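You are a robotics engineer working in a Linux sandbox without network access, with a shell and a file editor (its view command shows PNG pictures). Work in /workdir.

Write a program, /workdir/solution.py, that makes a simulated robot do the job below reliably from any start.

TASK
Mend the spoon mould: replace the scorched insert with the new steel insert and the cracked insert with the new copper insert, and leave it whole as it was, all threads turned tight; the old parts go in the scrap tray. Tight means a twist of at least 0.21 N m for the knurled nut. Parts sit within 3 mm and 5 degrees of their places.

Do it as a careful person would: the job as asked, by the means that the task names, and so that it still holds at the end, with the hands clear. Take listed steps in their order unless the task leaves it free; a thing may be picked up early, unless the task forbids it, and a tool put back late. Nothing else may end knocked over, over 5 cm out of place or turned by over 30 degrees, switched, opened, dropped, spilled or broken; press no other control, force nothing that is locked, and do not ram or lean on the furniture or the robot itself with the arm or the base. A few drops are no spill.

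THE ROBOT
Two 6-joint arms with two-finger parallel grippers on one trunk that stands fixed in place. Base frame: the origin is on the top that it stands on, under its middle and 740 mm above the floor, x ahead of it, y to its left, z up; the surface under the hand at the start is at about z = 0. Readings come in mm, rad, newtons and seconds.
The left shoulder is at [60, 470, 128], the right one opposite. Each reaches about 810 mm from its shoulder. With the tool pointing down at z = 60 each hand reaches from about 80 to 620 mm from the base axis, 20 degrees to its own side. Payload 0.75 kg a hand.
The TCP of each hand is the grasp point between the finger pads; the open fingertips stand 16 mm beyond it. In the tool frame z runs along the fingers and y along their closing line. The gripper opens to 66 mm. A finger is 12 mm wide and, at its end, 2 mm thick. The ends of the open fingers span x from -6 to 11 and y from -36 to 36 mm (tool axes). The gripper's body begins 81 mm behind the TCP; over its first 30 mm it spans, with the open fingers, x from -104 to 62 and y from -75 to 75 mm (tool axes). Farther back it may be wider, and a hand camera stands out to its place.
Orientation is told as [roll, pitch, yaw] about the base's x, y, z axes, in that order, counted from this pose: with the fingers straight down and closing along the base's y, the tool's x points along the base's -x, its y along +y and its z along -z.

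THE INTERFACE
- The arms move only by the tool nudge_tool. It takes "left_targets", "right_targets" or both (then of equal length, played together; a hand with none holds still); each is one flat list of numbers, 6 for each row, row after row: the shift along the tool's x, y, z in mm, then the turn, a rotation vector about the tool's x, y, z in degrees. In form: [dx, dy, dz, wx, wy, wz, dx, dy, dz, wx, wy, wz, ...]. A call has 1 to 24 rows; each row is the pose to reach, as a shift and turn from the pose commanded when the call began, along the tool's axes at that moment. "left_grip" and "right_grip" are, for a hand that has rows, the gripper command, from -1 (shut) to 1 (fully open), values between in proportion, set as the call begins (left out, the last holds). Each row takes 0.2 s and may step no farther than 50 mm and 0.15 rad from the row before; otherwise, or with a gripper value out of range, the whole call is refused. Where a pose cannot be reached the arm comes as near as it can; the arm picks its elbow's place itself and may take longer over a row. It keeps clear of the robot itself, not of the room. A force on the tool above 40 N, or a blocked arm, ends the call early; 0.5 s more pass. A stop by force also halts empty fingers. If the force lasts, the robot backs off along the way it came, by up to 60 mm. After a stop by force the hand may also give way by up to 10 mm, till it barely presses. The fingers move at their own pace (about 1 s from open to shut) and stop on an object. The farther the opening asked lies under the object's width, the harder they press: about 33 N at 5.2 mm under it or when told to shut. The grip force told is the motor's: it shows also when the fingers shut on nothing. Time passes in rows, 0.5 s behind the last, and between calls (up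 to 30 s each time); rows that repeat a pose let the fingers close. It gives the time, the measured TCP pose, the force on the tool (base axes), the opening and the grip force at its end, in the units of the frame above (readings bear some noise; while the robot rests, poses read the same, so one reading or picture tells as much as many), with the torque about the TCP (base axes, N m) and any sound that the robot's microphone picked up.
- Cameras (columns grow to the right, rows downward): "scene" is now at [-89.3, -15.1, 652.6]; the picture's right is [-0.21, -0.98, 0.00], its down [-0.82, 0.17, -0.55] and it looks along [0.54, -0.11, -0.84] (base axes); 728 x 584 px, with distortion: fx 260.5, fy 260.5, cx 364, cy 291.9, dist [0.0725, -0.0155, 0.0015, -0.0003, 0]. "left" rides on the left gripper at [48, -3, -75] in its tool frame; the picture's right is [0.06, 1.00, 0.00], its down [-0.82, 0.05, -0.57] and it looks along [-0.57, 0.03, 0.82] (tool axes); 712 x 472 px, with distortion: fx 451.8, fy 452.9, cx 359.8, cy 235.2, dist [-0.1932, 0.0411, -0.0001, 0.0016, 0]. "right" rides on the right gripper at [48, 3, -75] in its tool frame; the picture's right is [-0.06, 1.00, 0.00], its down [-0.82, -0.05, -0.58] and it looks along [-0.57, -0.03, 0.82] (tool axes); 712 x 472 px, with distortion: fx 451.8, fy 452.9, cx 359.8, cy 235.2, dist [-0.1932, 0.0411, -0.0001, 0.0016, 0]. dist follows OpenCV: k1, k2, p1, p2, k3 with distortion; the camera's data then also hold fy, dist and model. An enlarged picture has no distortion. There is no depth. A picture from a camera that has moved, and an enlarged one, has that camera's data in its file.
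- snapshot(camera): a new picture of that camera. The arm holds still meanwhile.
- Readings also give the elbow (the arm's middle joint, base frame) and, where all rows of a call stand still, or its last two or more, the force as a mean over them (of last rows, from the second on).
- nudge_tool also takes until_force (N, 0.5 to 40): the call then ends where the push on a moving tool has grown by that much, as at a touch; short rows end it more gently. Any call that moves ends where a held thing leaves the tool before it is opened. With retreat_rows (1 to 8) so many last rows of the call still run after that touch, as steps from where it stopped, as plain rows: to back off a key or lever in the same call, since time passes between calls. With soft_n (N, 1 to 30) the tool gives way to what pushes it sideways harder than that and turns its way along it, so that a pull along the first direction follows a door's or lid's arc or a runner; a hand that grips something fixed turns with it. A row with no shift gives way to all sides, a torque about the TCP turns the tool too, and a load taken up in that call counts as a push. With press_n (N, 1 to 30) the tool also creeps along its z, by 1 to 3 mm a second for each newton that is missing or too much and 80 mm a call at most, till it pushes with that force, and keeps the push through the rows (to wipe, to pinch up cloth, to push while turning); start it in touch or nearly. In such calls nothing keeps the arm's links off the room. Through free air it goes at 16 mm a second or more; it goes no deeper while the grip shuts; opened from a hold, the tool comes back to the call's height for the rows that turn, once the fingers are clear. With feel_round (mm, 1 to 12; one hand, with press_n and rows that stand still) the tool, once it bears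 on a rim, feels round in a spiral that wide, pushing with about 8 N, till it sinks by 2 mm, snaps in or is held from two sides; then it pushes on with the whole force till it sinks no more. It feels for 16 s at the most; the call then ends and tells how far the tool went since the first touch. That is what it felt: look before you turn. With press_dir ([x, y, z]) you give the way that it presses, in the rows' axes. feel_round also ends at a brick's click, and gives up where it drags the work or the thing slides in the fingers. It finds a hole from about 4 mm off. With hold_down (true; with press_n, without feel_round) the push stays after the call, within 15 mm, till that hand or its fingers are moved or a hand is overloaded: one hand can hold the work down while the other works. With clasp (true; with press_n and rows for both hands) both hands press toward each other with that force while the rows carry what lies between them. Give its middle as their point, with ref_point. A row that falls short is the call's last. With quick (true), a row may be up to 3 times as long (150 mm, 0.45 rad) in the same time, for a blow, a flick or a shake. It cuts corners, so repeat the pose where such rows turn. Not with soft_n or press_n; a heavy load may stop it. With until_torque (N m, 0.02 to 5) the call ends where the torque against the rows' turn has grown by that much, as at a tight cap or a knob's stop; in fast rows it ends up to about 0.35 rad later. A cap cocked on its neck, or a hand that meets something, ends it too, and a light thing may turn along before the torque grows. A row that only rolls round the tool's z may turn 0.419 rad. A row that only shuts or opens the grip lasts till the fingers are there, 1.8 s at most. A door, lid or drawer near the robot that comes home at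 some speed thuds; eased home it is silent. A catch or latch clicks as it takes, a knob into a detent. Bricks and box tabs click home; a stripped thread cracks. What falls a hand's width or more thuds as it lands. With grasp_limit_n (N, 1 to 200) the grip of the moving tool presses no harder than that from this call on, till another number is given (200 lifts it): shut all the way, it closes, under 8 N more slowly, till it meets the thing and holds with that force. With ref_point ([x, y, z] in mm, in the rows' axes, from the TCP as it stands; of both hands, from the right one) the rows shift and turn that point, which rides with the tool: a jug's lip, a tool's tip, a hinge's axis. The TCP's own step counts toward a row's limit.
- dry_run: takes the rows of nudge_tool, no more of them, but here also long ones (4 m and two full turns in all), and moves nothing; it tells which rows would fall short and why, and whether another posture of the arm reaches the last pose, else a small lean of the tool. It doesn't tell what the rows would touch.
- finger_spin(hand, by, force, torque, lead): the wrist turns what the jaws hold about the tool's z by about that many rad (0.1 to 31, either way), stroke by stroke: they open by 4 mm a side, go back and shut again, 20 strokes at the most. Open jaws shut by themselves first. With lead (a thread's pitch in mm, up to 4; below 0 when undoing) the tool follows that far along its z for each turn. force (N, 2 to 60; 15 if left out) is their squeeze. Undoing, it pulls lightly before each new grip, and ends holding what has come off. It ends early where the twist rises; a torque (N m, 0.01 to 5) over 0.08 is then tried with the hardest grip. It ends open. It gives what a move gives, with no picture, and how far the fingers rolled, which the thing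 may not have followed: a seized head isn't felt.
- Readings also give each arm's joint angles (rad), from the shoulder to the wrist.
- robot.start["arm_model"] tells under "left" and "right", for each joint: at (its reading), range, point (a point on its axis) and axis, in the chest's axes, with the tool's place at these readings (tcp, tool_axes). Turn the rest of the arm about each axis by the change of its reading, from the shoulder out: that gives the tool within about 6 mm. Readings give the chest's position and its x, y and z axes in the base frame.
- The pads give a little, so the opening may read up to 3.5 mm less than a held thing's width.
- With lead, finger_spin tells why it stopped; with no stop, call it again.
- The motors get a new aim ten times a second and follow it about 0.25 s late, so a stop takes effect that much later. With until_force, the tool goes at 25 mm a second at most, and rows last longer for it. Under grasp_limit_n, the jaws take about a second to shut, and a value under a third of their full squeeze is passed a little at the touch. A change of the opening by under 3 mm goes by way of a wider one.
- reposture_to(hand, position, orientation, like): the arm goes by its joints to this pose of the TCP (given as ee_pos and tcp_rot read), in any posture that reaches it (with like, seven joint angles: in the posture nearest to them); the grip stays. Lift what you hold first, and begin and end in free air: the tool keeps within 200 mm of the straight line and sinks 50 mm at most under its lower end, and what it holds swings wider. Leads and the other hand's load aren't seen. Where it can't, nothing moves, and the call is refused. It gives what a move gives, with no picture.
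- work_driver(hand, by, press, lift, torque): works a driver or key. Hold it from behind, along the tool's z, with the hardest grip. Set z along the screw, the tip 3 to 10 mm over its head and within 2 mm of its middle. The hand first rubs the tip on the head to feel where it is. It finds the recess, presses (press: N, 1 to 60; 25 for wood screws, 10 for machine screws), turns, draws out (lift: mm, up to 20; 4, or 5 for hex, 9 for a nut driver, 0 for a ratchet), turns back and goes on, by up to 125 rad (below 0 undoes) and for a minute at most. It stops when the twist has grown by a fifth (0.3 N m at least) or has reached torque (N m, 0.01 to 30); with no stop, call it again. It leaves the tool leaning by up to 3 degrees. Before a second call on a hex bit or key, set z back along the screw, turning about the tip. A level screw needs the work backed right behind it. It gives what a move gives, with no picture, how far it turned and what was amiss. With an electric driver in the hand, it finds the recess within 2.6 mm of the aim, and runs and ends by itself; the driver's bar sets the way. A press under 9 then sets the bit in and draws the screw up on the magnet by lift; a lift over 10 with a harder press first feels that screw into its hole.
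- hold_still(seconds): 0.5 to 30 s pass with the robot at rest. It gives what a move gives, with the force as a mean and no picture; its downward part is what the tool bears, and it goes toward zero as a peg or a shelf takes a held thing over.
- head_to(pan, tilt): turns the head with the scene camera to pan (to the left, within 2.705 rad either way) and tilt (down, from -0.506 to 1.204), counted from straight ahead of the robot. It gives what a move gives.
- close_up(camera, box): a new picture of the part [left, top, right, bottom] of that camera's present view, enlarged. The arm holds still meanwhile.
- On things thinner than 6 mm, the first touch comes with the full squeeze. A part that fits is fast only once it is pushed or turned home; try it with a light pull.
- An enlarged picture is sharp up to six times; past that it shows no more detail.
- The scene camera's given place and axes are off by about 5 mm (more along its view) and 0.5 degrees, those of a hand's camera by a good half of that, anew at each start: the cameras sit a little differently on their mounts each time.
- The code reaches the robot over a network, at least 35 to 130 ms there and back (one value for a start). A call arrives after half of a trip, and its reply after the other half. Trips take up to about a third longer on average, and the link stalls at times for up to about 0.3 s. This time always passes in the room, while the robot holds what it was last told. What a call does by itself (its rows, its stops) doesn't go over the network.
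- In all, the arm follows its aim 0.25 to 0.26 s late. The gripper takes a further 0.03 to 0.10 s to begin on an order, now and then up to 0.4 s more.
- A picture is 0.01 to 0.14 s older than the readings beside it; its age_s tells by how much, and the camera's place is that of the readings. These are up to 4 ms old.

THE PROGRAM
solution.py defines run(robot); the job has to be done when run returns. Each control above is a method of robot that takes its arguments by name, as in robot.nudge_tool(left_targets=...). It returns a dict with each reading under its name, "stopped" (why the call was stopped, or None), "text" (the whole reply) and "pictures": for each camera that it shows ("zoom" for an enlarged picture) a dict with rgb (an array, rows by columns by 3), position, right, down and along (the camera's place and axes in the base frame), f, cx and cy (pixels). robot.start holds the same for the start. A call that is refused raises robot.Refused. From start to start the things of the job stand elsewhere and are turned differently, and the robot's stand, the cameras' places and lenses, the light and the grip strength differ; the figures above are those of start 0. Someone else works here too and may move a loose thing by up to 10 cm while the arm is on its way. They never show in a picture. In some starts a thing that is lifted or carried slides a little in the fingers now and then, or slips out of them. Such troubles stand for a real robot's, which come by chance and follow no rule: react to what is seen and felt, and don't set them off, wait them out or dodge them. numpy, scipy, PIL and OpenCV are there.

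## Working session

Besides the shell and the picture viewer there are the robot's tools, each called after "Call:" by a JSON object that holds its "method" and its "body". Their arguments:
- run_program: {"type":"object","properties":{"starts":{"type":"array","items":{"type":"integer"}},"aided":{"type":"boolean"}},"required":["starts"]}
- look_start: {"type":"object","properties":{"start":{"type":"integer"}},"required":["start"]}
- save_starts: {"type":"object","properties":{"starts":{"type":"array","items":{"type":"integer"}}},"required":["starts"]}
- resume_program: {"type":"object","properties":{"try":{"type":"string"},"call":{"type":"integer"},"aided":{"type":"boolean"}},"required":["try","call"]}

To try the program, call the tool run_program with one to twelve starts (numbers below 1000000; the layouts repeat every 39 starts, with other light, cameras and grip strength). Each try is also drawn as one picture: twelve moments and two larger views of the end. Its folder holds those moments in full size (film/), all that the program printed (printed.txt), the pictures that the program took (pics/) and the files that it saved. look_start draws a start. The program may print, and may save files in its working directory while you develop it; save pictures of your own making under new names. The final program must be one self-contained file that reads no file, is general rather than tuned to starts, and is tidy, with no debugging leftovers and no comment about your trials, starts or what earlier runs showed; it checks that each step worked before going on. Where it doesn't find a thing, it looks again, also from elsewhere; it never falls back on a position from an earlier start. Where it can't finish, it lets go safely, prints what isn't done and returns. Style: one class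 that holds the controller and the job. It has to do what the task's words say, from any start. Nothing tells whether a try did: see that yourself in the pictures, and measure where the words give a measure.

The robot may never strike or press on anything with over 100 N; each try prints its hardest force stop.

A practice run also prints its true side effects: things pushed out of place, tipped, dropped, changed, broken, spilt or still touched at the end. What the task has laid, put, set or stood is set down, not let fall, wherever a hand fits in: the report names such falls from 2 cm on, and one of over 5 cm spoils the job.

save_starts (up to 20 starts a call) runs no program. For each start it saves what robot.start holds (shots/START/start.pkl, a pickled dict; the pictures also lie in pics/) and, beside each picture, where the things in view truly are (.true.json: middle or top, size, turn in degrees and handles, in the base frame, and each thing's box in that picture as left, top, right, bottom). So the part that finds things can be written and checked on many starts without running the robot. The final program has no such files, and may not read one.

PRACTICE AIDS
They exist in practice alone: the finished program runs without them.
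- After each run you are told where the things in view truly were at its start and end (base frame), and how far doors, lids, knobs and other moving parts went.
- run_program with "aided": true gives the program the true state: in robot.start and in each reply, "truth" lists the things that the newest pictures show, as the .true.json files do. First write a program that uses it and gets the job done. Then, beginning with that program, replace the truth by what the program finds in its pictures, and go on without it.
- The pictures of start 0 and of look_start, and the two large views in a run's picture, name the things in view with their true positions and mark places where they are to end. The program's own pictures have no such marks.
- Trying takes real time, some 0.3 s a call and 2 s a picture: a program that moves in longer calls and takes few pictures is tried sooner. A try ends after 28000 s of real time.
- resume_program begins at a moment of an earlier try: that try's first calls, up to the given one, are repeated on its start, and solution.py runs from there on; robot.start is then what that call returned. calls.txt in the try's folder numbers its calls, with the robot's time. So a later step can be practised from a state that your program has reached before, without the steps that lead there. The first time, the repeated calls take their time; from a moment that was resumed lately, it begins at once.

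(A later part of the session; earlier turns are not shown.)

View /workdir/dev/m.png

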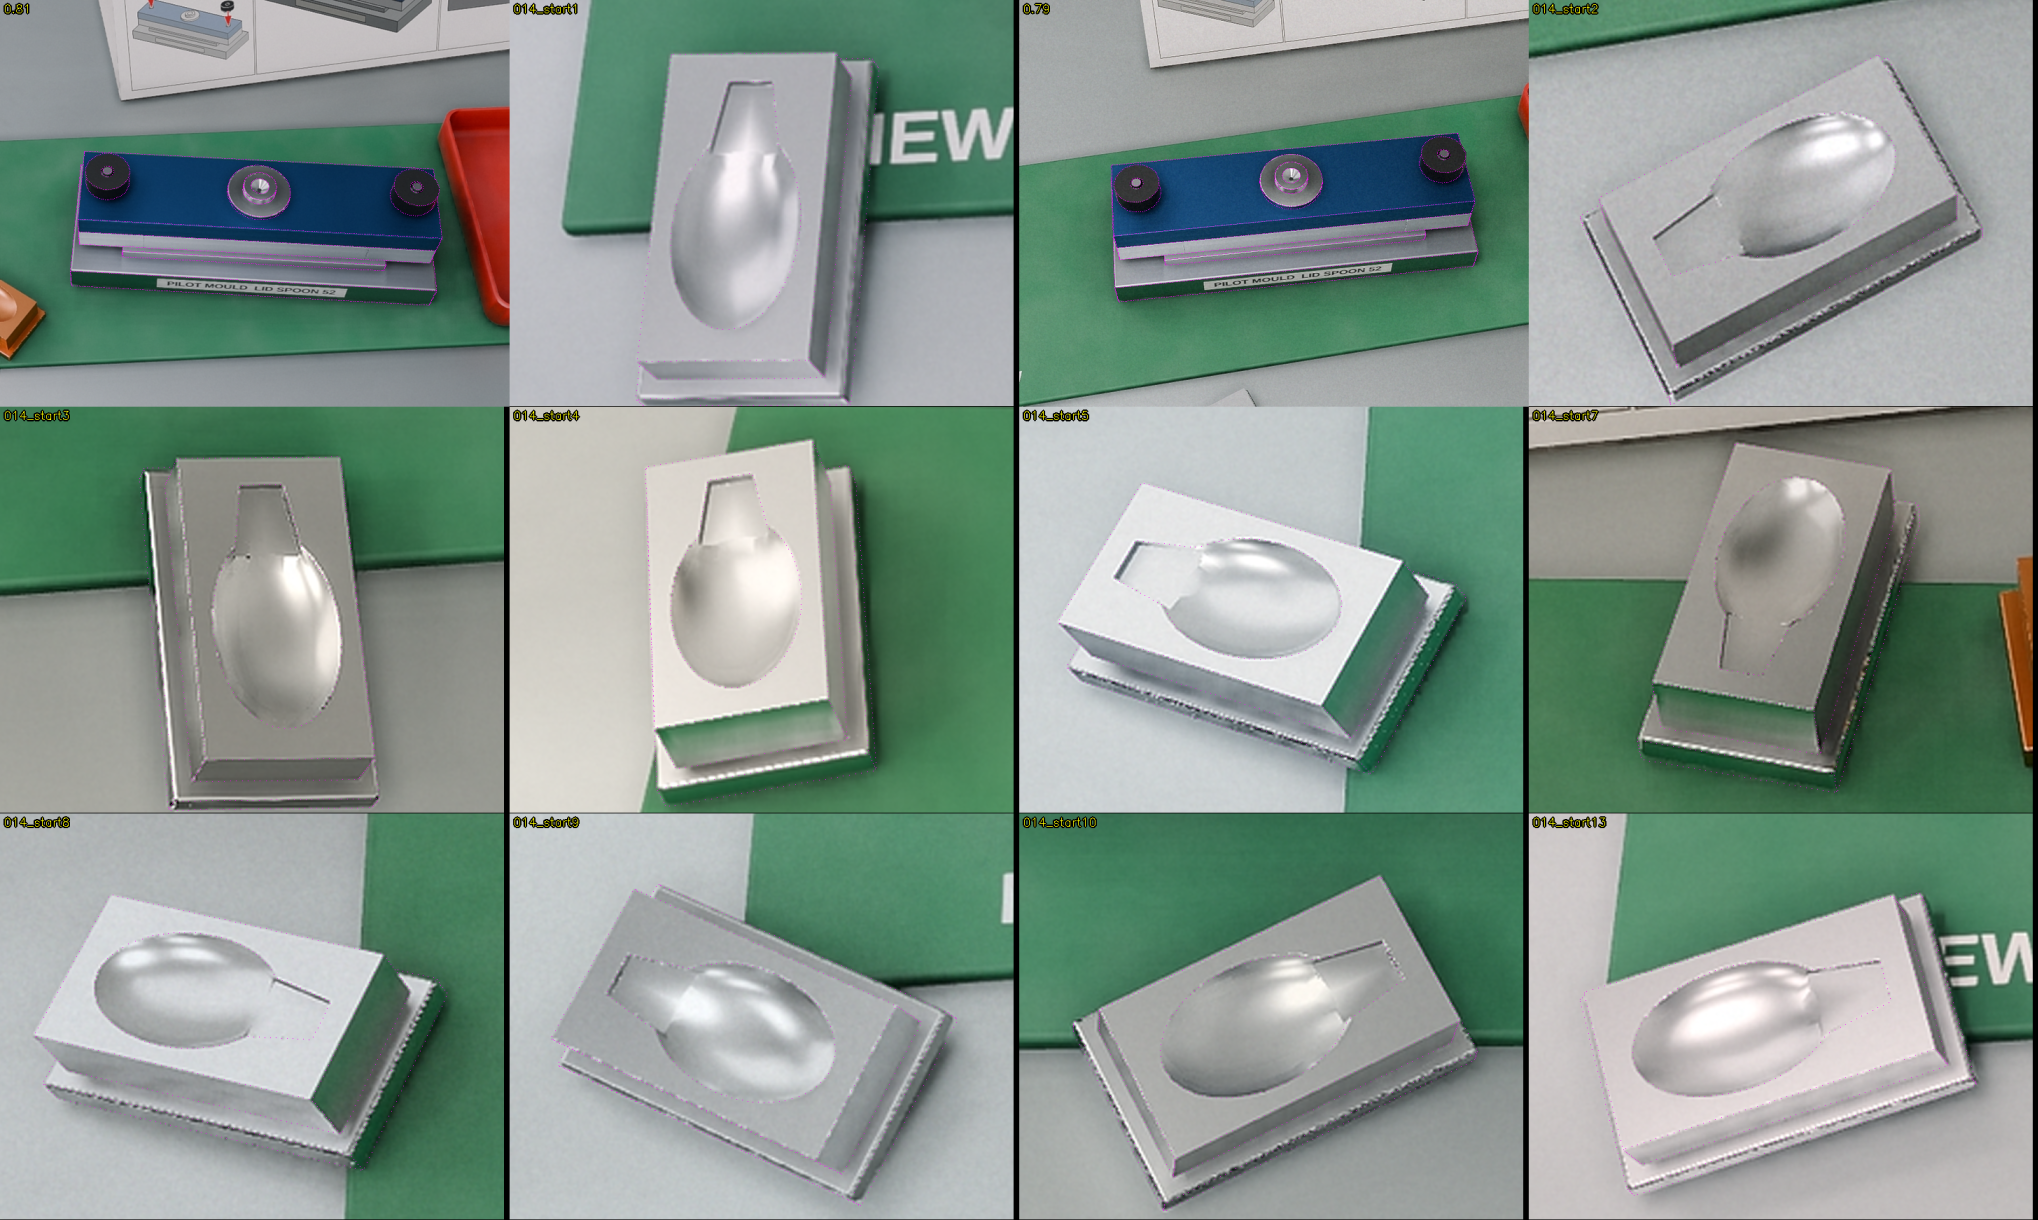

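```bash
cd /workdir && ls . src dev runs && wc -l src/* && cat src/a_vision.py
```

```text
.:
dev
m.png
pics
runs
shots
solution.py
src
start0

dev:
base.py
collect.py
ex.py
fing.py
g0.png
g1.png
g2.png
g3.png
geo.py
geo2.py
id1.py
id2.py
id3.py
id4.py
id5.py
jl.py
kin.py
lay.py
leaf.png
lib.py
m.png
m1.png
mk.sh
mont.py
o0.png
o1.png
o2.png
o4.png
o6.png
ov.png
p0.png
p1.png
spy.py
stair.py
t1.py
t2.py
t3.py
t4.py
top.py
vis0.py
vis1.py

runs:
001_start0
003_start0
004_start6
005_start6
006_start6
007_start6
008_start6
009_start6
010_start2
010_start6
011_start0
012_start0
013_start0
014_start1
014_start10
014_start13
014_start17
014_start19
014_start2
014_start3
014_start4
014_start5
014_start7
014_start8
014_start9

src:
a_vision.py
b_arm.py
d_control.py
  456 src/a_vision.py
  121 src/b_arm.py
  145 src/d_control.py
  722 total
"""Mends the spoon mould: opens it, changes both inserts and closes it again.

Lengths are in mm and poses are 4 x 4 matrices in the base frame. Things are found by fitting
wire models of them to the edges in the camera pictures. The mould is the reference: each look
at it corrects where the cameras and hands are taken to be.
"""
from types import SimpleNamespace

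import cv2
import numpy as np
from scipy.spatial.transform import Rotation

IDENTITY = np.eye(4)
DIRECTIONS = 12


# ---------------------------------------------------------------- poses

def pose(position=(0, 0, 0), rotation=IDENTITY[:3, :3]):
    result = np.eye(4)
    result[:3, :3], result[:3, 3] = rotation, position
    return result


def shift(x=0, y=0, z=0):
    return pose((x, y, z))


def turn(axis, degrees):
    return pose(rotation=Rotation.from_euler(axis, degrees, degrees=True).as_matrix())


def inverse(place):
    return pose(-place[:3, :3].T @ place[:3, 3], place[:3, :3].T)


def moved(place, points):
    return np.asarray(points, float) @ place[:3, :3].T + place[:3, 3]


def twists(vectors):
    """Poses from rows of shift and rotation vector."""
    result = np.tile(IDENTITY, (len(vectors), 1, 1))
    result[:, :3, :3] = Rotation.from_rotvec(vectors[:, 3:]).as_matrix()
    result[:, :3, 3] = vectors[:, :3]
    return result


def rotation_vector(place):
    return Rotation.from_matrix(place[:3, :3]).as_rotvec()


def difference(goal, place):
    """Shift and rotation vector from a pose to a goal, in the axes that both are given in."""
    return np.r_[goal[:3, 3] - place[:3, 3], rotation_vector(goal @ inverse(place))]


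def yaw_of(place):
    return np.degrees(np.arctan2(place[1, 0], place[0, 0]))


def tilt_of(place):
    return np.degrees(np.arccos(np.clip(place[2, 2], -1, 1)))


def level(place, z):
    """The same place and heading, lying flat at height z."""
    return shift(place[0, 3], place[1, 3], z) @ turn("z", yaw_of(place))


# ---------------------------------------------------------------- wire models

def polyline(corners, z, closed=True):
    points = [(x, y, z) for x, y in corners]
    return list(zip(points, points[1:] + points[:1] if closed else points[1:]))


def rectangle(length, width, x=0):
    return [(x + i * length / 2, j * width / 2) for i, j in ((-1, -1), (1, -1), (1, 1), (-1, 1))]


def circle(radius, x=0, sides=24):
    angles = np.arange(sides) * 2 * np.pi / sides
    return list(zip(x + radius * np.cos(angles), radius * np.sin(angles)))


def prism(corners, low, high):
    uprights = [((x, y, low), (x, y, high)) for x, y in corners]
    return polyline(corners, low) + polyline(corners, high) + uprights


def model(lines, boxes=(), posts=(), drums=()):
    """Points and directions along the edges of a thing, and the solids that can hide edges.

    Boxes are (length, width, low, high, x, y). Drums and posts are upright cylinders given as
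    (radius, low, high, x); of a post the outline counts as an edge as well.
    """
    points, steps = [], []
    for start, end in np.array(lines, float):
        count = max(1, round(np.linalg.norm(end - start) / 1.2))
        points.append(start + np.outer((np.arange(count) + 0.5) / count, end - start))
        steps.append(np.tile((end - start) / count, (count, 1)))
    return SimpleNamespace(points=np.vstack(points), steps=np.vstack(steps), boxes=boxes,
                           posts=posts, cylinders=[*posts, *drums])


def bolster_model():
    lines = prism(rectangle(250, 90), 0, 21) + prism(rectangle(180, 63), 21, 29)
    for side in (-1, 1):
        lines += polyline(rectangle(73.6, 44, 43 * side), 29)
        lines += polyline(circle(4, 102 * side, 12), 21) + polyline(circle(3, 102 * side, 12), 79.5)
    return model(lines, boxes=[(250, 90, 0, 21, 0, 0), (180, 63, 21, 29, 0, 0)],
                 posts=[(4, 21, 78.5, -102), (4, 21, 78.5, 102)])


def insert_model():
    """The spoon's bowl lies toward +x."""
    angles = np.radians(np.linspace(-147.4, 147.4, 30))
    cavity = [*zip(5.3 + 20.5 * np.cos(angles), 13 * np.sin(angles)), (-26, 4.5), (-26, -4.5)]
    lines = prism(rectangle(72, 42), 0, 7) + prism(rectangle(64, 34), 7, 23) + polyline(cavity, 23)
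    return model(lines, boxes=[(72, 42, 0, 7, 0, 0), (64, 34, 7, 23, 0, 0)])


def frame_model():
    lines, boxes = prism(rectangle(240, 56), 0, 16), [(20.3, 56, 0, 16, 0, 0)]
    for side in (-1, 1):
        lines += prism(rectangle(65.7, 36.1, 43 * side), 0, 16)
        lines += polyline(circle(4.75, 102 * side, 16), 16)
        boxes += [(44.15, 56, 0, 16, 97.925 * side, 0), (240, 9.95, 0, 16, 0, 23.025 * side)]
    return model(lines, boxes)


def plate_model():
    lines = prism(rectangle(240, 56), 0, 16)
    for radius, z in ((21, 16), (21, 19.7), (11, 19.7), (11, 25), (6, 25)):
        lines += polyline(circle(radius, sides=36), z)
    for side in (-1, 1):
        lines += polyline(circle(4.75, 102 * side, 16), 16)
    return model(lines, [(240, 56, 0, 16, 0, 0)], posts=[(21, 16, 19.7, 0), (11, 19.7, 25, 0)])


def nut_model(sides):
    """With twelve sides the flats face x and y; more sides stand for a nut of unknown turn."""
    radius = 15 if sides == 12 else 14.7
    rim = moved(turn("z", 15), [(x, y, 0) for x, y in circle(radius, sides=sides)])[:, :2]
    lines = polyline(rim, 5) + polyline(rim, 17) + polyline(circle(4.3, sides=16), 17)
    return model(lines, drums=[(14.4, 5, 17, 0)])


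def tray_model():
    lines, boxes = [], []
    for side in (-1, 1):
        for inset, z in ((0, 30), (3, 30), (0, 0)):
            x, y = side * (65 - inset), side * (85 - inset)
            lines += [((x, -73, z), (x, 73, z)), ((-53, y, z), (53, y, z))]
        boxes += [(3, 170, 0, 30, 63.5 * side, 0), (130, 3, 0, 30, 0, 83.5 * side)]
    return model(lines, boxes + [(130, 170, 0, 4, 0, 0)])


def fingers_model():
    """Edges of the wide open fingers that the hand camera sees, in the tool frame."""
    lines = []
    for side in (-1, 1):
        lines += [((7.7, 33.15 * side, 16.15), (-0.7, 33.0 * side, 16.25)),
                  ((-1.8, 33.1 * side, 15.0), (-19.1, 37.0 * side, -45)),
                  ((8.6, 35.9 * side, 15.3), (17.2, 51.5 * side, -25))]
    return model(lines)


BOLSTER, INSERT, FRAME, PLATE = bolster_model(), insert_model(), frame_model(), plate_model()
NUT, ROUND_NUT, TRAY, FINGERS = nut_model(12), nut_model(36), tray_model(), fingers_model()
BOARD = model(polyline(rectangle(620, 190), 6))


def hides(shape, points, eye):
    """Which points the solids of a shape hide from the eye, all in the shape's frame."""
    skin = 0.15
    rays = eye - points
    rays[np.abs(rays) < 1e-9] = 1e-9
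    hidden = np.zeros(len(points), bool)
    for length, width, low, high, x, y in shape.boxes:
        near = ([x - length / 2 + skin, y - width / 2 + skin, low] - points) / rays
        far = ([x + length / 2 - skin, y + width / 2 - skin, high - skin] - points) / rays
        hidden |= (np.maximum(np.minimum(near, far).max(1), 1e-4)
                   < np.minimum(np.maximum(near, far).min(1), 1))
    for radius, low, high, x in shape.cylinders:
        offset = points[:, :2] - [x, 0]
        a, b = (rays[:, :2] ** 2).sum(1), (offset * rays[:, :2]).sum(1)
        root = np.sqrt(np.maximum(b * b - a * ((offset ** 2).sum(1) - (radius - skin) ** 2), 0))
        near, far = (low - points[:, 2]) / rays[:, 2], (high - skin - points[:, 2]) / rays[:, 2]
        enter = np.maximum((-b - root) / a, np.minimum(near, far))
        leave = np.minimum((root - b) / a, np.maximum(near, far))
        hidden |= np.maximum(enter, 1e-4) < np.minimum(leave, 1)
    return hidden


def visible_edges(pieces, eye, screens=()):
    """Edge points and directions of placed shapes that neither they nor the screens hide."""
    points, steps = [], []
    for shape, place in pieces:
        points.append(moved(place, shape.points))
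        steps.append(shape.steps @ place[:3, :3].T)
        for radius, low, high, x in shape.posts:
            toward = moved(inverse(place), eye)[:2] - [x, 0]
            spread = np.arccos(min(1, radius / np.linalg.norm(toward)))
            for angle in np.arctan2(toward[1], toward[0]) + np.array([-spread, spread]):
                side = [(x + radius * np.cos(angle), radius * np.sin(angle), z)
                        for z in np.arange(low + 0.5, high)]
                points.append(moved(place, side))
                steps.append(np.tile(place[:3, 2], (len(side), 1)))
    points, steps = np.vstack(points), np.vstack(steps)
    for shape, place in [*pieces, *screens]:
        seen = ~hides(shape, moved(inverse(place), points), moved(inverse(place), eye))
        points, steps = points[seen], steps[seen]
    return points, steps


# ---------------------------------------------------------------- pictures

def make_view(picture):
    axes = np.array([picture["right"], picture["down"], picture["along"]]).T
    height, width = picture["rgb"].shape[:2]
    return SimpleNamespace(
        rgb=picture["rgb"], width=width, height=height, masked=np.zeros((height, width), bool),
        focal=np.array([picture["f"], picture.get("fy", picture["f"])]),
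        centre=np.array([picture["cx"], picture["cy"]]),
        lens=np.array(picture.get("dist", np.zeros(5)), float),
        pose=pose(picture["position"], Rotation.from_matrix(axes).as_matrix()))


def project(view, points):
    """Pixels of points given in the camera's frame."""
    depth = np.maximum(points[..., 2], 1.0)
    x, y = points[..., 0] / depth, points[..., 1] / depth
    k1, k2, p1, p2, k3 = view.lens
    r2 = np.minimum(x * x + y * y, 2.5)
    gain = 1 + r2 * (k1 + r2 * (k2 + r2 * k3))
    return np.stack([x * gain + 2 * p1 * x * y + p2 * (r2 + 2 * x * x),
                     y * gain + p1 * (r2 + 2 * y * y) + 2 * p2 * x * y], -1) * view.focal + view.centre


def pixels_of(view, points):
    return project(view, moved(inverse(view.pose), points))


def on_plane(view, pixels, z):
    """Where pixels of an undistorted picture lie on the level plane at height z."""
    rays = np.c_[(pixels - view.centre) / view.focal, np.ones(len(pixels))] @ view.pose[:3, :3].T
    return view.pose[:2, 3] + rays[:, :2] * (z - view.pose[2, 3]) / np.minimum(rays[:, 2:], -1e-3)


def mask_fingers(view, mount, opening):
    outline = np.array([(-23.8, 6.4, -45), (-12.6, 3.3, -14.4), (-1.4, 0.1, 16.2), (8.5, 0.1, 16.2),
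                        (8.5, 2.2, 16.2), (12.6, 11, -4.4), (16.8, 19.9, -25)])
    mask = np.zeros(view.masked.shape, np.uint8)
    for side in (-1, 1):
        pixels = project(view, moved(inverse(mount), (outline + [0, opening / 2, 0]) * [1, side, 1]))
        border = view.width / 2 + side * (view.width / 2 + 50)
        corners = np.vstack([pixels, (border, pixels[-1, 1] - 15), (border, view.height + 50)])
        cv2.fillPoly(mask, [np.round(corners).astype(np.int32)], 1)
    view.masked = cv2.dilate(mask, np.ones((7, 7), np.uint8)) > 0


def find_edges(view):
    """Adds the picture's edge points and, by direction, a map of the one nearest to each pixel."""
    image = cv2.GaussianBlur(255 * (view.rgb.astype(np.float32) / 255) ** 0.7, (0, 0), 1.0)
    gx, gy = cv2.Scharr(image, cv2.CV_32F, 1, 0) / 32, cv2.Scharr(image, cv2.CV_32F, 0, 1) / 32
    xx, xy, yy = (gx * gx).sum(2), (gx * gy).sum(2), (gy * gy).sum(2)
    slope = np.sqrt(((xx + yy) / 2 + np.hypot((xx - yy) / 2, xy)) / 3)
    xx, xy, yy = (cv2.GaussianBlur(part, (0, 0), 1.0) for part in (xx, xy, yy))
    angle = 0.5 * np.arctan2(2 * xy, xx - yy)
    nx, ny = np.cos(angle), np.sin(angle)
    rows, columns = np.indices(slope.shape, np.float32)
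    behind, ahead = (cv2.remap(slope, columns + side * nx, rows + side * ny, cv2.INTER_LINEAR,
                               borderMode=cv2.BORDER_REPLICATE) for side in (-1, 1))
    floor = max(1.1, 3 * np.median(slope))
    ridge = (slope > floor) & (slope >= ahead) & (slope > behind) & ~view.masked
    _, labels, stats, _ = cv2.connectedComponentsWithStats(ridge.astype(np.uint8))
    ridge &= stats[labels, cv2.CC_STAT_AREA] >= 6
    rows, columns = np.nonzero(ridge)
    peak = 0.5 * (behind - ahead)[ridge] / ((behind + ahead - 2 * slope)[ridge] - 1e-6)
    view.normals = np.c_[nx[ridge], ny[ridge]]
    view.edges = np.c_[columns, rows] + peak[:, None] * view.normals
    view.strength = np.sqrt(np.minimum(slope[ridge] / (4 * floor), 1))
    view.nearest = np.zeros((DIRECTIONS, *slope.shape), np.int32)
    for index in range(DIRECTIONS):
        off = (angle[ridge] - index * np.pi / DIRECTIONS + np.pi / 2) % np.pi - np.pi / 2
        chosen = np.flatnonzero(np.abs(off) < np.radians(18))
        if len(chosen):
            seeds = np.ones(slope.shape, np.uint8)
            seeds[rows[chosen], columns[chosen]] = 0
            _, labels = cv2.distanceTransformWithLabels(seeds, cv2.DIST_L2, 5,
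                                                        labelType=cv2.DIST_LABEL_PIXEL)
            view.nearest[index] = chosen[np.clip(labels - 1, 0, len(chosen) - 1)]
    return view


def colour_mask(view, colour):
    hue, saturation, value = cv2.split(cv2.cvtColor(cv2.blur(view.rgb, (3, 3)), cv2.COLOR_RGB2HSV))
    if colour == "black":
        return value < 0.5 * np.median(value)
    if colour == "grey":
        return saturation < 60
    low, high, least = {"blue": (96, 124, 90), "green": (55, 92, 55), "red": (-10, 8, 120),
                        "orange": (5, 24, 65)}[colour]
    return ((hue.astype(int) - low) % 180 <= high - low) & (saturation > least) & (value > 25)


def colour_share(view, colour, place, size):
    """How much of the top face of a box of that size has the colour."""
    grid = np.mgrid[-0.45:0.45:19j, -0.45:0.45:9j].reshape(2, -1).T
    pixels = pixels_of(view, moved(place, np.c_[grid, np.ones(len(grid))] * size)).round().astype(int)
    columns, rows = np.clip(pixels, 0, [view.width - 1, view.height - 1]).T
    return colour_mask(view, colour)[rows, columns].mean()


# ---------------------------------------------------------------- fitting models to pictures

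def direction_index(vectors):
    angles = np.arctan2(vectors[..., 1], vectors[..., 0])
    return np.round(angles * DIRECTIONS / np.pi).astype(int) % DIRECTIONS


def thin_out(view, points, steps, count, margin):
    """At most about so many of the edge points, spread evenly over the picture."""
    pixels = project(view, points)
    lengths = np.linalg.norm(project(view, points + steps) - pixels, axis=1)
    inside = (pixels > -margin) & (pixels < np.array([view.width, view.height]) + margin)
    run = np.cumsum(lengths * (inside.all(1) & (points[:, 2] > 20)))
    keep = np.diff(np.floor(np.r_[0, run] / max(2, run.max(initial=0) / count))) > 0
    return points[keep], steps[keep]


def match(view, motions, points, steps):
    """Pairs the edge points, after each of the motions, with like edges of the picture."""
    rotations = motions[:, :3, :3].transpose(0, 2, 1)
    points = points @ rotations + motions[:, None, :3, 3]
    pixels = project(view, points)
    along = project(view, points + 0.2 * steps @ rotations) - pixels
    along /= np.linalg.norm(along, axis=-1, keepdims=True) + 1e-12
    across = np.stack([-along[..., 1], along[..., 0]], -1)
    columns = np.clip(np.round(pixels[..., 0]).astype(int), 0, view.width - 1)
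    rows = np.clip(np.round(pixels[..., 1]).astype(int), 0, view.height - 1)
    seen = ((columns > 2) & (columns < view.width - 3) & (rows > 2) & (rows < view.height - 3)
            & ~view.masked[rows, columns])
    partner = view.nearest[direction_index(across), rows, columns]
    offset = view.edges[partner] - pixels
    miss = (offset * across).sum(-1)
    distance2 = miss ** 2 + np.maximum(np.abs((offset * along).sum(-1)) - 1, 0) ** 2
    return SimpleNamespace(points=points, pixels=pixels, across=across, miss=miss, seen=seen,
                           distance2=distance2, weight=view.strength[partner] * seen)


def fit(view, pieces, pivot, spread, screens=(), tries=2000):
    """The motion that best lays placed shapes onto the picture's edges, and its score (0 to 1).

    The motion is expected to be of the size of spread: three shifts along, and three turns in
    degrees about, the axes of the pivot. Screens are placed shapes that may hide the pieces.
    """
    to_camera = inverse(view.pose)
    axes = to_camera @ pivot
    spread = np.r_[spread[:3], np.radians(spread[3:])]

    def motions(guesses):
        return axes @ twists(guesses * spread) @ inverse(axes)

    def edges(guess, count, margin):
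        motion = view.pose @ motions(guess[None])[0] @ to_camera
        points, steps = visible_edges([(shape, motion @ place) for shape, place in pieces],
                                      view.pose[:3, 3], screens)
        back = to_camera @ inverse(motion)
        return thin_out(view, moved(back, points), steps @ back[:3, :3].T, count, margin)

    def agreement(pairs, width):
        seen = pairs.seen.sum(1)
        total = (pairs.weight * np.exp(-pairs.distance2 / (2 * width ** 2))).sum(1)
        return total / np.maximum(seen, max(20, 0.7 * np.median(seen)))

    def improve(guesses, points, steps, widths):
        for width in widths:
            pairs = match(view, motions(guesses), points, steps)
            slopes = np.stack([((project(view, pairs.points + 0.01 * axis) - pairs.pixels)
                                * pairs.across).sum(-1) * 100 for axis in axes[:3, :3].T], -1)
            levers = (pairs.points - axes[:3, 3]) @ axes[:3, :3] - (guesses * spread)[:, None, :3]
            jacobian = np.concatenate([slopes, np.cross(levers, slopes)], -1) * spread
            weight = pairs.weight / (width + pairs.distance2 / width) ** 2 * min(1, 80 / len(points))
            weighted = (jacobian * weight[..., None]).transpose(0, 2, 1)
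            pull = weighted @ pairs.miss[..., None] - guesses[..., None]
            guesses = guesses + np.linalg.solve(weighted @ jacobian + np.eye(6), pull)[..., 0]
        scores = agreement(pairs, 1.3)
        best = np.argmax(scores - 0.002 * (guesses ** 2).sum(1))
        return guesses[best], scores[best]

    points, steps = edges(np.zeros(6), 320, 40)
    if len(points) < 20 or not len(view.edges):
        return IDENTITY, 0.0
    guesses = np.random.default_rng(0).normal(size=(tries, 6))
    guesses[0] = 0
    rough = np.concatenate([agreement(match(view, motions(batch), points[::2], steps[::2]), 5)
                            for batch in np.array_split(guesses, 1 + tries // 1000)])
    guesses = guesses[np.r_[0, np.argsort(-rough)[:min(30, tries // 20)]]]
    guess, _ = improve(guesses, points, steps, (6, 5, 4, 3, 3, 2.5, 2, 2, 1.5, 1.5, 1.2, 1.2))
    points, steps = edges(guess, 1200, 40)
    if len(points) < 20:
        return IDENTITY, 0.0
    guess, score = improve(guess[None], points, steps, (2, 1.5, 1.2, 1, 1, 0.8, 0.8, 0.8))
    return view.pose @ motions(guess[None])[0] @ to_camera, score


def sweep(view, shape, top, floor, colour, count):
    """Rough poses, best first, of a shape that lies flat near the height floor.

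    Its edges at the height top are slid and turned over those edges of the picture that border
    on the colour.
    """
    on_top = np.abs(shape.points[:, 2] - top) < 0.1
    every = max(1, on_top.sum() // 70)
    points, steps = shape.points[on_top][::every], shape.steps[on_top][::every]
    radius = np.linalg.norm(points[:, :2], axis=1).max()
    cell = max(1.5, radius / 50)
    near = cv2.dilate(colour_mask(view, colour).astype(np.uint8), np.ones((7, 7), np.uint8))
    chosen = near[tuple(np.clip(view.edges.astype(int), 0, None).T[::-1])] > 0
    spots = on_plane(view, view.edges, floor + top)
    along = on_plane(view, view.edges + view.normals[:, ::-1] * [1, -1], floor + top) - spots
    chosen &= (spots > [-100, -620]).all(1) & (spots < [620, 520]).all(1)
    if not chosen.any():
        return []
    spots, directions = spots[chosen], direction_index(along[chosen])
    border = int(radius / cell) + 2
    origin = spots.min(0) - border * cell
    cells = np.round((spots - origin) / cell).astype(int)
    size = cells.max(0) + border + 1
    closeness = []
    for index in range(DIRECTIONS):
        seeds = np.ones(size, np.uint8)
        seeds[tuple(cells[(directions - index + 1) % DIRECTIONS <= 2].T)] = 0
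        closeness.append(np.exp(-np.minimum(cv2.distanceTransform(seeds, cv2.DIST_L2, 3), 9) ** 2 / 3))
    inner = size - 2 * border
    best, best_yaw = np.zeros(inner, np.float32), np.zeros(inner)
    for yaw in np.arange(0, 360 if shape is INSERT else 180, np.degrees(2 * cell / radius)):
        rotation = turn("z", yaw)
        corners = np.round(moved(rotation, points)[:, :2] / cell).astype(int) + border
        total = np.zeros(inner, np.float32)
        for (i, j), index in zip(corners, direction_index(moved(rotation, steps))):
            total += closeness[index][i:i + inner[0], j:j + inner[1]]
        best_yaw[total > best] = yaw
        best = np.maximum(best, total)
    found = []
    for _ in range(count):
        i, j = np.unravel_index(np.argmax(best), best.shape)
        if best[i, j] < 0.3 * len(points):
            break
        found.append(shift(*(origin + (np.array([i, j]) + border) * cell), floor)
                     @ turn("z", best_yaw[i, j]))
        cv2.circle(best, (int(j), int(i)), int(20 / cell), 0, -1)
    return found
```

```bash
cd /workdir && cat src/b_arm.py src/d_control.py
```

```text
# ---------------------------------------------------------------- the arms

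JOINTS = [0, 1, 3, 4, 5, 6]
SLACK = np.array([2.7, 15.5, 6.0, 2.0, 2.8, 3.2]) / 1000
SCATTER = np.array([1.2, 2.0, 2.0, 2.5, 3.0, 4.0]) / 1000
STILL = 0.0003
ROLL_LIMIT = 2.92
HAND_LENGTH, WRIST_REACH = 200, 588
POINTING_DOWN = turn("y", 180)
FROM_ABOVE = turn("x", 180)


def make_arm(side, start):
    """An arm's kinematics, with room for what is learnt about it while it works."""
    links, chest = start["arm_model"][side], np.array(start["chest position"])
    axes = np.array(links["axis"])[JOINTS]
    sign = 1 if side == "left" else -1
    camera = np.array([[0.0598 * sign, 0.9982, 0], [-0.8169, 0.0489 * sign, -0.5746],
                       [-0.5736, 0.0343 * sign, 0.8184]]).T
    pivots = np.array(links["point"])[JOINTS] + chest
    tool_axes = Rotation.from_matrix(np.array(links["tool_axes"]).T).as_matrix()
    return SimpleNamespace(
        side=side, zero=np.array(links["at"])[JOINTS], limits=np.array(links["range"])[JOINTS],
        axes=axes / np.linalg.norm(axes, axis=1)[:, None], pivots=pivots, shoulder=pivots[1],
        tool=pose(links["tcp"] + chest, tool_axes),
        mount=pose((47.65, -2.9 * sign, -75.6), Rotation.from_matrix(camera).as_matrix()),
        rest=shift(300, 440 * sign, 220) @ POINTING_DOWN,
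        aim=None, angles=None, sag=np.zeros(6), slack=SLACK.copy(),
        offset=np.zeros(3), lean=IDENTITY, sighted=False, held=None, in_hand=None)


def forward(arm, angles):
    """The tool's pose and its Jacobian at these joint angles."""
    rotations = Rotation.from_rotvec(arm.axes * (angles - arm.zero)[:, None]).as_matrix()
    place, axes, pivots = IDENTITY, [], []
    for axis, pivot, rotation in zip(arm.axes, arm.pivots, rotations):
        axes.append(place[:3, :3] @ axis)
        pivots.append(moved(place, pivot))
        place = place @ pose(pivot - rotation @ pivot, rotation)
    place = place @ arm.tool
    return place, np.hstack([np.cross(axes, place[:3, 3] - np.array(pivots)), axes]).T


def solve(arm, goal, angles):
    """The joint angles near the given ones that bring the tool to the goal."""
    for _ in range(40):
        place, jacobian = forward(arm, angles)
        step = np.linalg.lstsq(jacobian, difference(goal, place), rcond=None)[0]
        angles = angles + step * min(1, 0.4 / (np.abs(step).max() + 1e-12))
        if np.abs(step).max() < 1e-5:
            break
    return angles


def posture(arm, goal):
    """Joint angles for a goal, with the elbow up and the wrist's roll within half a turn."""
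    toward = goal[:2, 3] - arm.shoulder[:2]
    bearing = np.arctan2(toward[1], toward[0])
    roll = (np.radians(yaw_of(goal)) - bearing) % (2 * np.pi) - np.pi
    seed = np.array([bearing * arm.axes[0, 2], 0.3, 1.5, 0, 1.3, roll * np.sign(arm.axes[5, 2])])
    angles = solve(arm, goal, seed)
    angles[5] = (angles[5] + np.pi) % (2 * np.pi) - np.pi
    return angles


def leaned(arm, goal):
    """The goal, with the tool leaning outward as far as the arm needs to reach it."""
    for _ in range(40):
        toward = arm.shoulder - moved(goal, (0, 0, -HAND_LENGTH))
        if np.linalg.norm(toward) < WRIST_REACH:
            break
        axis = np.cross(toward, goal[:3, 2])
        lean = Rotation.from_rotvec(axis / np.linalg.norm(axis) * 0.01).as_matrix()
        goal = pose(goal[:3, 3], lean @ goal[:3, :3])
    return goal


def distance_from(arm, place):
    return np.linalg.norm(place[:2, 3] - arm.shoulder[:2])


def hand_outline(opening):
    """Points on the outside of the gripper, in the tool frame."""
    fingers = [(x, opening / 2 + 2 + 0.43 * (16 - z), z) for x in (-6, 11) for z in (16, 6, -6, -20)]
    points = np.array(fingers + [(x, opening / 2 + 42, -30) for x in (-25, 25)]
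                      + [(-35, 75, -81), (35, 75, -81), (62, 20, -66), (-80, 25, -81), (-125, 25, -81)])
    return np.vstack([points, points * [1, -1, 1]])


def gap(points, place, half):
    """Level distance of points from a rectangle of that half size; below zero within it."""
    beyond = np.abs((points[..., :2] - place[:2, 3]) @ place[:2, :2]) - half
    return np.linalg.norm(np.maximum(beyond, 0), axis=-1) + np.minimum(beyond.max(-1), 0)


def best_step(slopes, miss):
    """The step of joints that promises the least miss, given that any joint that moves scatters."""
    options = []
    for choice in range(1, 64):
        chosen = (choice >> np.arange(6)) % 2 > 0
        step = np.zeros(6)
        step[chosen] = np.linalg.lstsq(slopes[:, chosen], miss, rcond=0.01)[0]
        cost = ((miss - slopes @ step) ** 2).sum() + 0.5 * ((slopes * SCATTER * chosen) ** 2).sum()
        options.append((cost, choice, step))
    return min(options)[2]


def as_read(arm, hand):
    """What the arm reads when its tool truly has this pose."""
    return pose(hand[:3, 3] - arm.offset, (inverse(arm.lean) @ hand)[:3, :3])


def off_mast(hand):
    """The nearest pose at which the gripper can turn without meeting the head's mast."""
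    distance = np.linalg.norm(hand[:2, 3])
    return shift(*(hand[:2, 3] * max(0, 200 / distance - 1))) @ hand


TRAVEL_HEIGHT = 132


class MouldMender:
    """The controller of both arms and the job that they do."""

    def __init__(self, robot):
        self.robot, self.readings = robot, robot.start
        self.left, self.right = self.arms = [make_arm(side, robot.start) for side in ("left", "right")]
        for arm in self.arms:
            arm.aim, arm.angles = self.reading(arm), self.joint_angles(arm)
        self.head, self.head_fix = None, IDENTITY

    # ------------------------------------------------------------ where the hands are

    def reading(self, arm):
        rotation = Rotation.from_euler("xyz", self.readings[arm.side + "_tcp_rot"]).as_matrix()
        return pose(self.readings[arm.side + "_ee_pos"], rotation) @ POINTING_DOWN

    def joint_angles(self, arm):
        told = np.array(self.readings[arm.side + "_joint angles"])[JOINTS]
        return solve(arm, self.reading(arm), told)

    def opening(self, arm):
        return self.readings[arm.side + "_width"]

    def hand(self, arm):
        """The tool's pose: its reading, corrected by what the cameras have shown."""
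        reading = self.reading(arm)
        return pose(reading[:3, 3] + arm.offset, (arm.lean @ reading)[:3, :3])

    def correct(self, arm, hand):
        reading = self.reading(arm)
        arm.offset = hand[:3, 3] - reading[:3, 3]
        arm.lean = pose(rotation=(hand @ inverse(reading))[:3, :3])

    # ------------------------------------------------------------ moving

    def send(self, arm, aims, opening=None, **options):
        """Commands the tool through these poses. Returns why it was stopped, if it was."""
        rows = [inverse(arm.aim) @ aim for aim in aims]
        options[arm.side + "_targets"] = [
            float(value) for row in rows for value in (*row[:3, 3], *np.degrees(rotation_vector(row)))]
        if opening is not None:
            options[arm.side + "_grip"] = float(opening / 33 - 1)
        self.readings = self.robot.nudge_tool(**options)
        arm.aim = aims[-1]
        if self.readings["stopped"]:
            arm.aim, arm.angles = self.reading(arm), self.joint_angles(arm)
        return self.readings["stopped"]

    def drive(self, arm, path, free, opening=None):
        """Takes the arm through joint angles, each command leading by the joint's sag and slack.

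        Both are learnt from where the arm comes to rest, but only in free air.
        """
        aims, heading = [], np.zeros(6)
        for angles in path:
            moving = np.abs(angles - arm.angles) > STILL
            heading = np.where(moving, np.sign(angles - arm.angles), heading)
            arm.angles = np.where(moving, angles, arm.angles)
            aims.append(forward(arm, arm.angles + arm.sag + arm.slack * heading)[0])
        for first in range(0, len(aims), 24):
            stopped = self.send(arm, aims[first:first + 24], opening)
            if stopped:
                raise RuntimeError(f"the {arm.side} arm was {stopped}")
        if free:
            reached = self.joint_angles(arm)
            short = arm.angles - reached
            if np.abs(short).max() > 0.06:
                raise RuntimeError(f"the {arm.side} arm did not get where it was sent")
            short -= 0.5 * np.clip(short, -2 * SCATTER, 2 * SCATTER)
            slack = np.clip(arm.slack + 0.35 * short * heading, 0.5 * SLACK, 2 * SLACK)
            arm.sag = arm.sag + short - (slack - arm.slack) * heading
            arm.slack, arm.angles = slack, reached

    def glide(self, arm, goals, pace=30, free=True, opening=None):
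        """Moves the hand along straight lines through the goals, by at most pace in a row."""
        path = [arm.angles]
        for goal in goals:
            goal = leaned(arm, as_read(arm, goal))
            first, last = path[-1], posture(arm, goal)
            start, way = forward(arm, first)[0][:3, 3], last - first
            line = goal[:3, 3] - start
            turning = np.linalg.norm(forward(arm, first)[1][3:] @ way)
            count = int(np.ceil(max(np.linalg.norm(line) / pace, turning / 0.1, 0.1)))
            shares = np.arange(1, count + 1) / count
            if count > 2:
                shares = np.r_[0.3 / count, shares[:-1], 1 - 0.4 / count, 1 - 0.1 / count, 1]
            for share in shares:
                between = first + share * way
                place = pose(start + share * line, forward(arm, between)[0][:3, :3])
                path.append(solve(arm, leaned(arm, place), between))
        self.drive(arm, path[1:], free, opening)

    def settle(self, arm, goal, tolerance=0.55, lever=40):
        """Edges the hand up to a goal in free air, moving as few of the sticky joints as it can.

        The miss is taken just beyond the fingertips; a turn counts as at the end of the lever.
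        """
        goal = leaned(arm, as_read(arm, goal)) @ shift(z=20)
        weights = np.array([1, 1, 0.3, 35, 35, lever])
        for _ in range(14):
            miss = difference(goal, self.reading(arm) @ shift(z=20)) * weights
            if np.linalg.norm(miss) < tolerance:
                break
            place, slopes = forward(arm, arm.angles)
            slopes[:3] += np.cross(slopes[3:].T, 20 * place[:3, 2]).T
            self.drive(arm, [arm.angles + best_step(slopes * weights[:, None], miss)] * 2, free=True)

    def travel(self, arm, goal, opening=None):
        """Takes the hand up, over everything on the table and down to a goal."""
        here = self.hand(arm)
        ends = [shift(z=max(0, TRAVEL_HEIGHT - end[2, 3])) @ end for end in (here, goal)]
        route = [here, ends[0], off_mast(ends[0]), off_mast(ends[1]), ends[1], goal]
        goals = [after for before, after in zip(route, route[1:])
                 if after is goal or np.abs(after - before).max() > 1e-6]
        self.glide(arm, goals, opening=opening)

    # ------------------------------------------------------------ taking pictures

    def calibrate(self, arm, picture):
        """Finds how the hand camera sits on its mount from where it sees the open fingers."""
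        view = find_edges(make_view(picture))
        view.pose = arm.mount
        motion, score = fit(view, [(FINGERS, IDENTITY)], arm.mount, (2, 2, 2, 0.3, 0.3, 0.3))
        if score > 0.7:
            arm.mount = inverse(motion) @ arm.mount
        return score > 0.7

    def glance(self, arm):
        view = make_view(self.robot.snapshot(camera=arm.side)["pictures"][arm.side])
        view.pose = self.hand(arm) @ arm.mount
        mask_fingers(view, arm.mount, self.opening(arm))
        return find_edges(view)

    def scan(self, centre, reach):
        """An enlarged picture, from the head, of what lies within reach of a point."""
        centre = moved(inverse(self.head_fix @ self.head.pose), centre)
        middle = project(self.head, centre)
        half = np.array([1, 0.8]) * reach * self.head.focal / centre[2]
        middle = np.clip(middle, half, [self.head.width, self.head.height] - half)
        box = [int(round(value)) for value in (*(middle - half), *(middle + half))]
        view = make_view(self.robot.close_up(camera="scene", box=box)["pictures"]["zoom"])
        view.pose = self.head_fix @ view.pose
        return find_edges(view)
```

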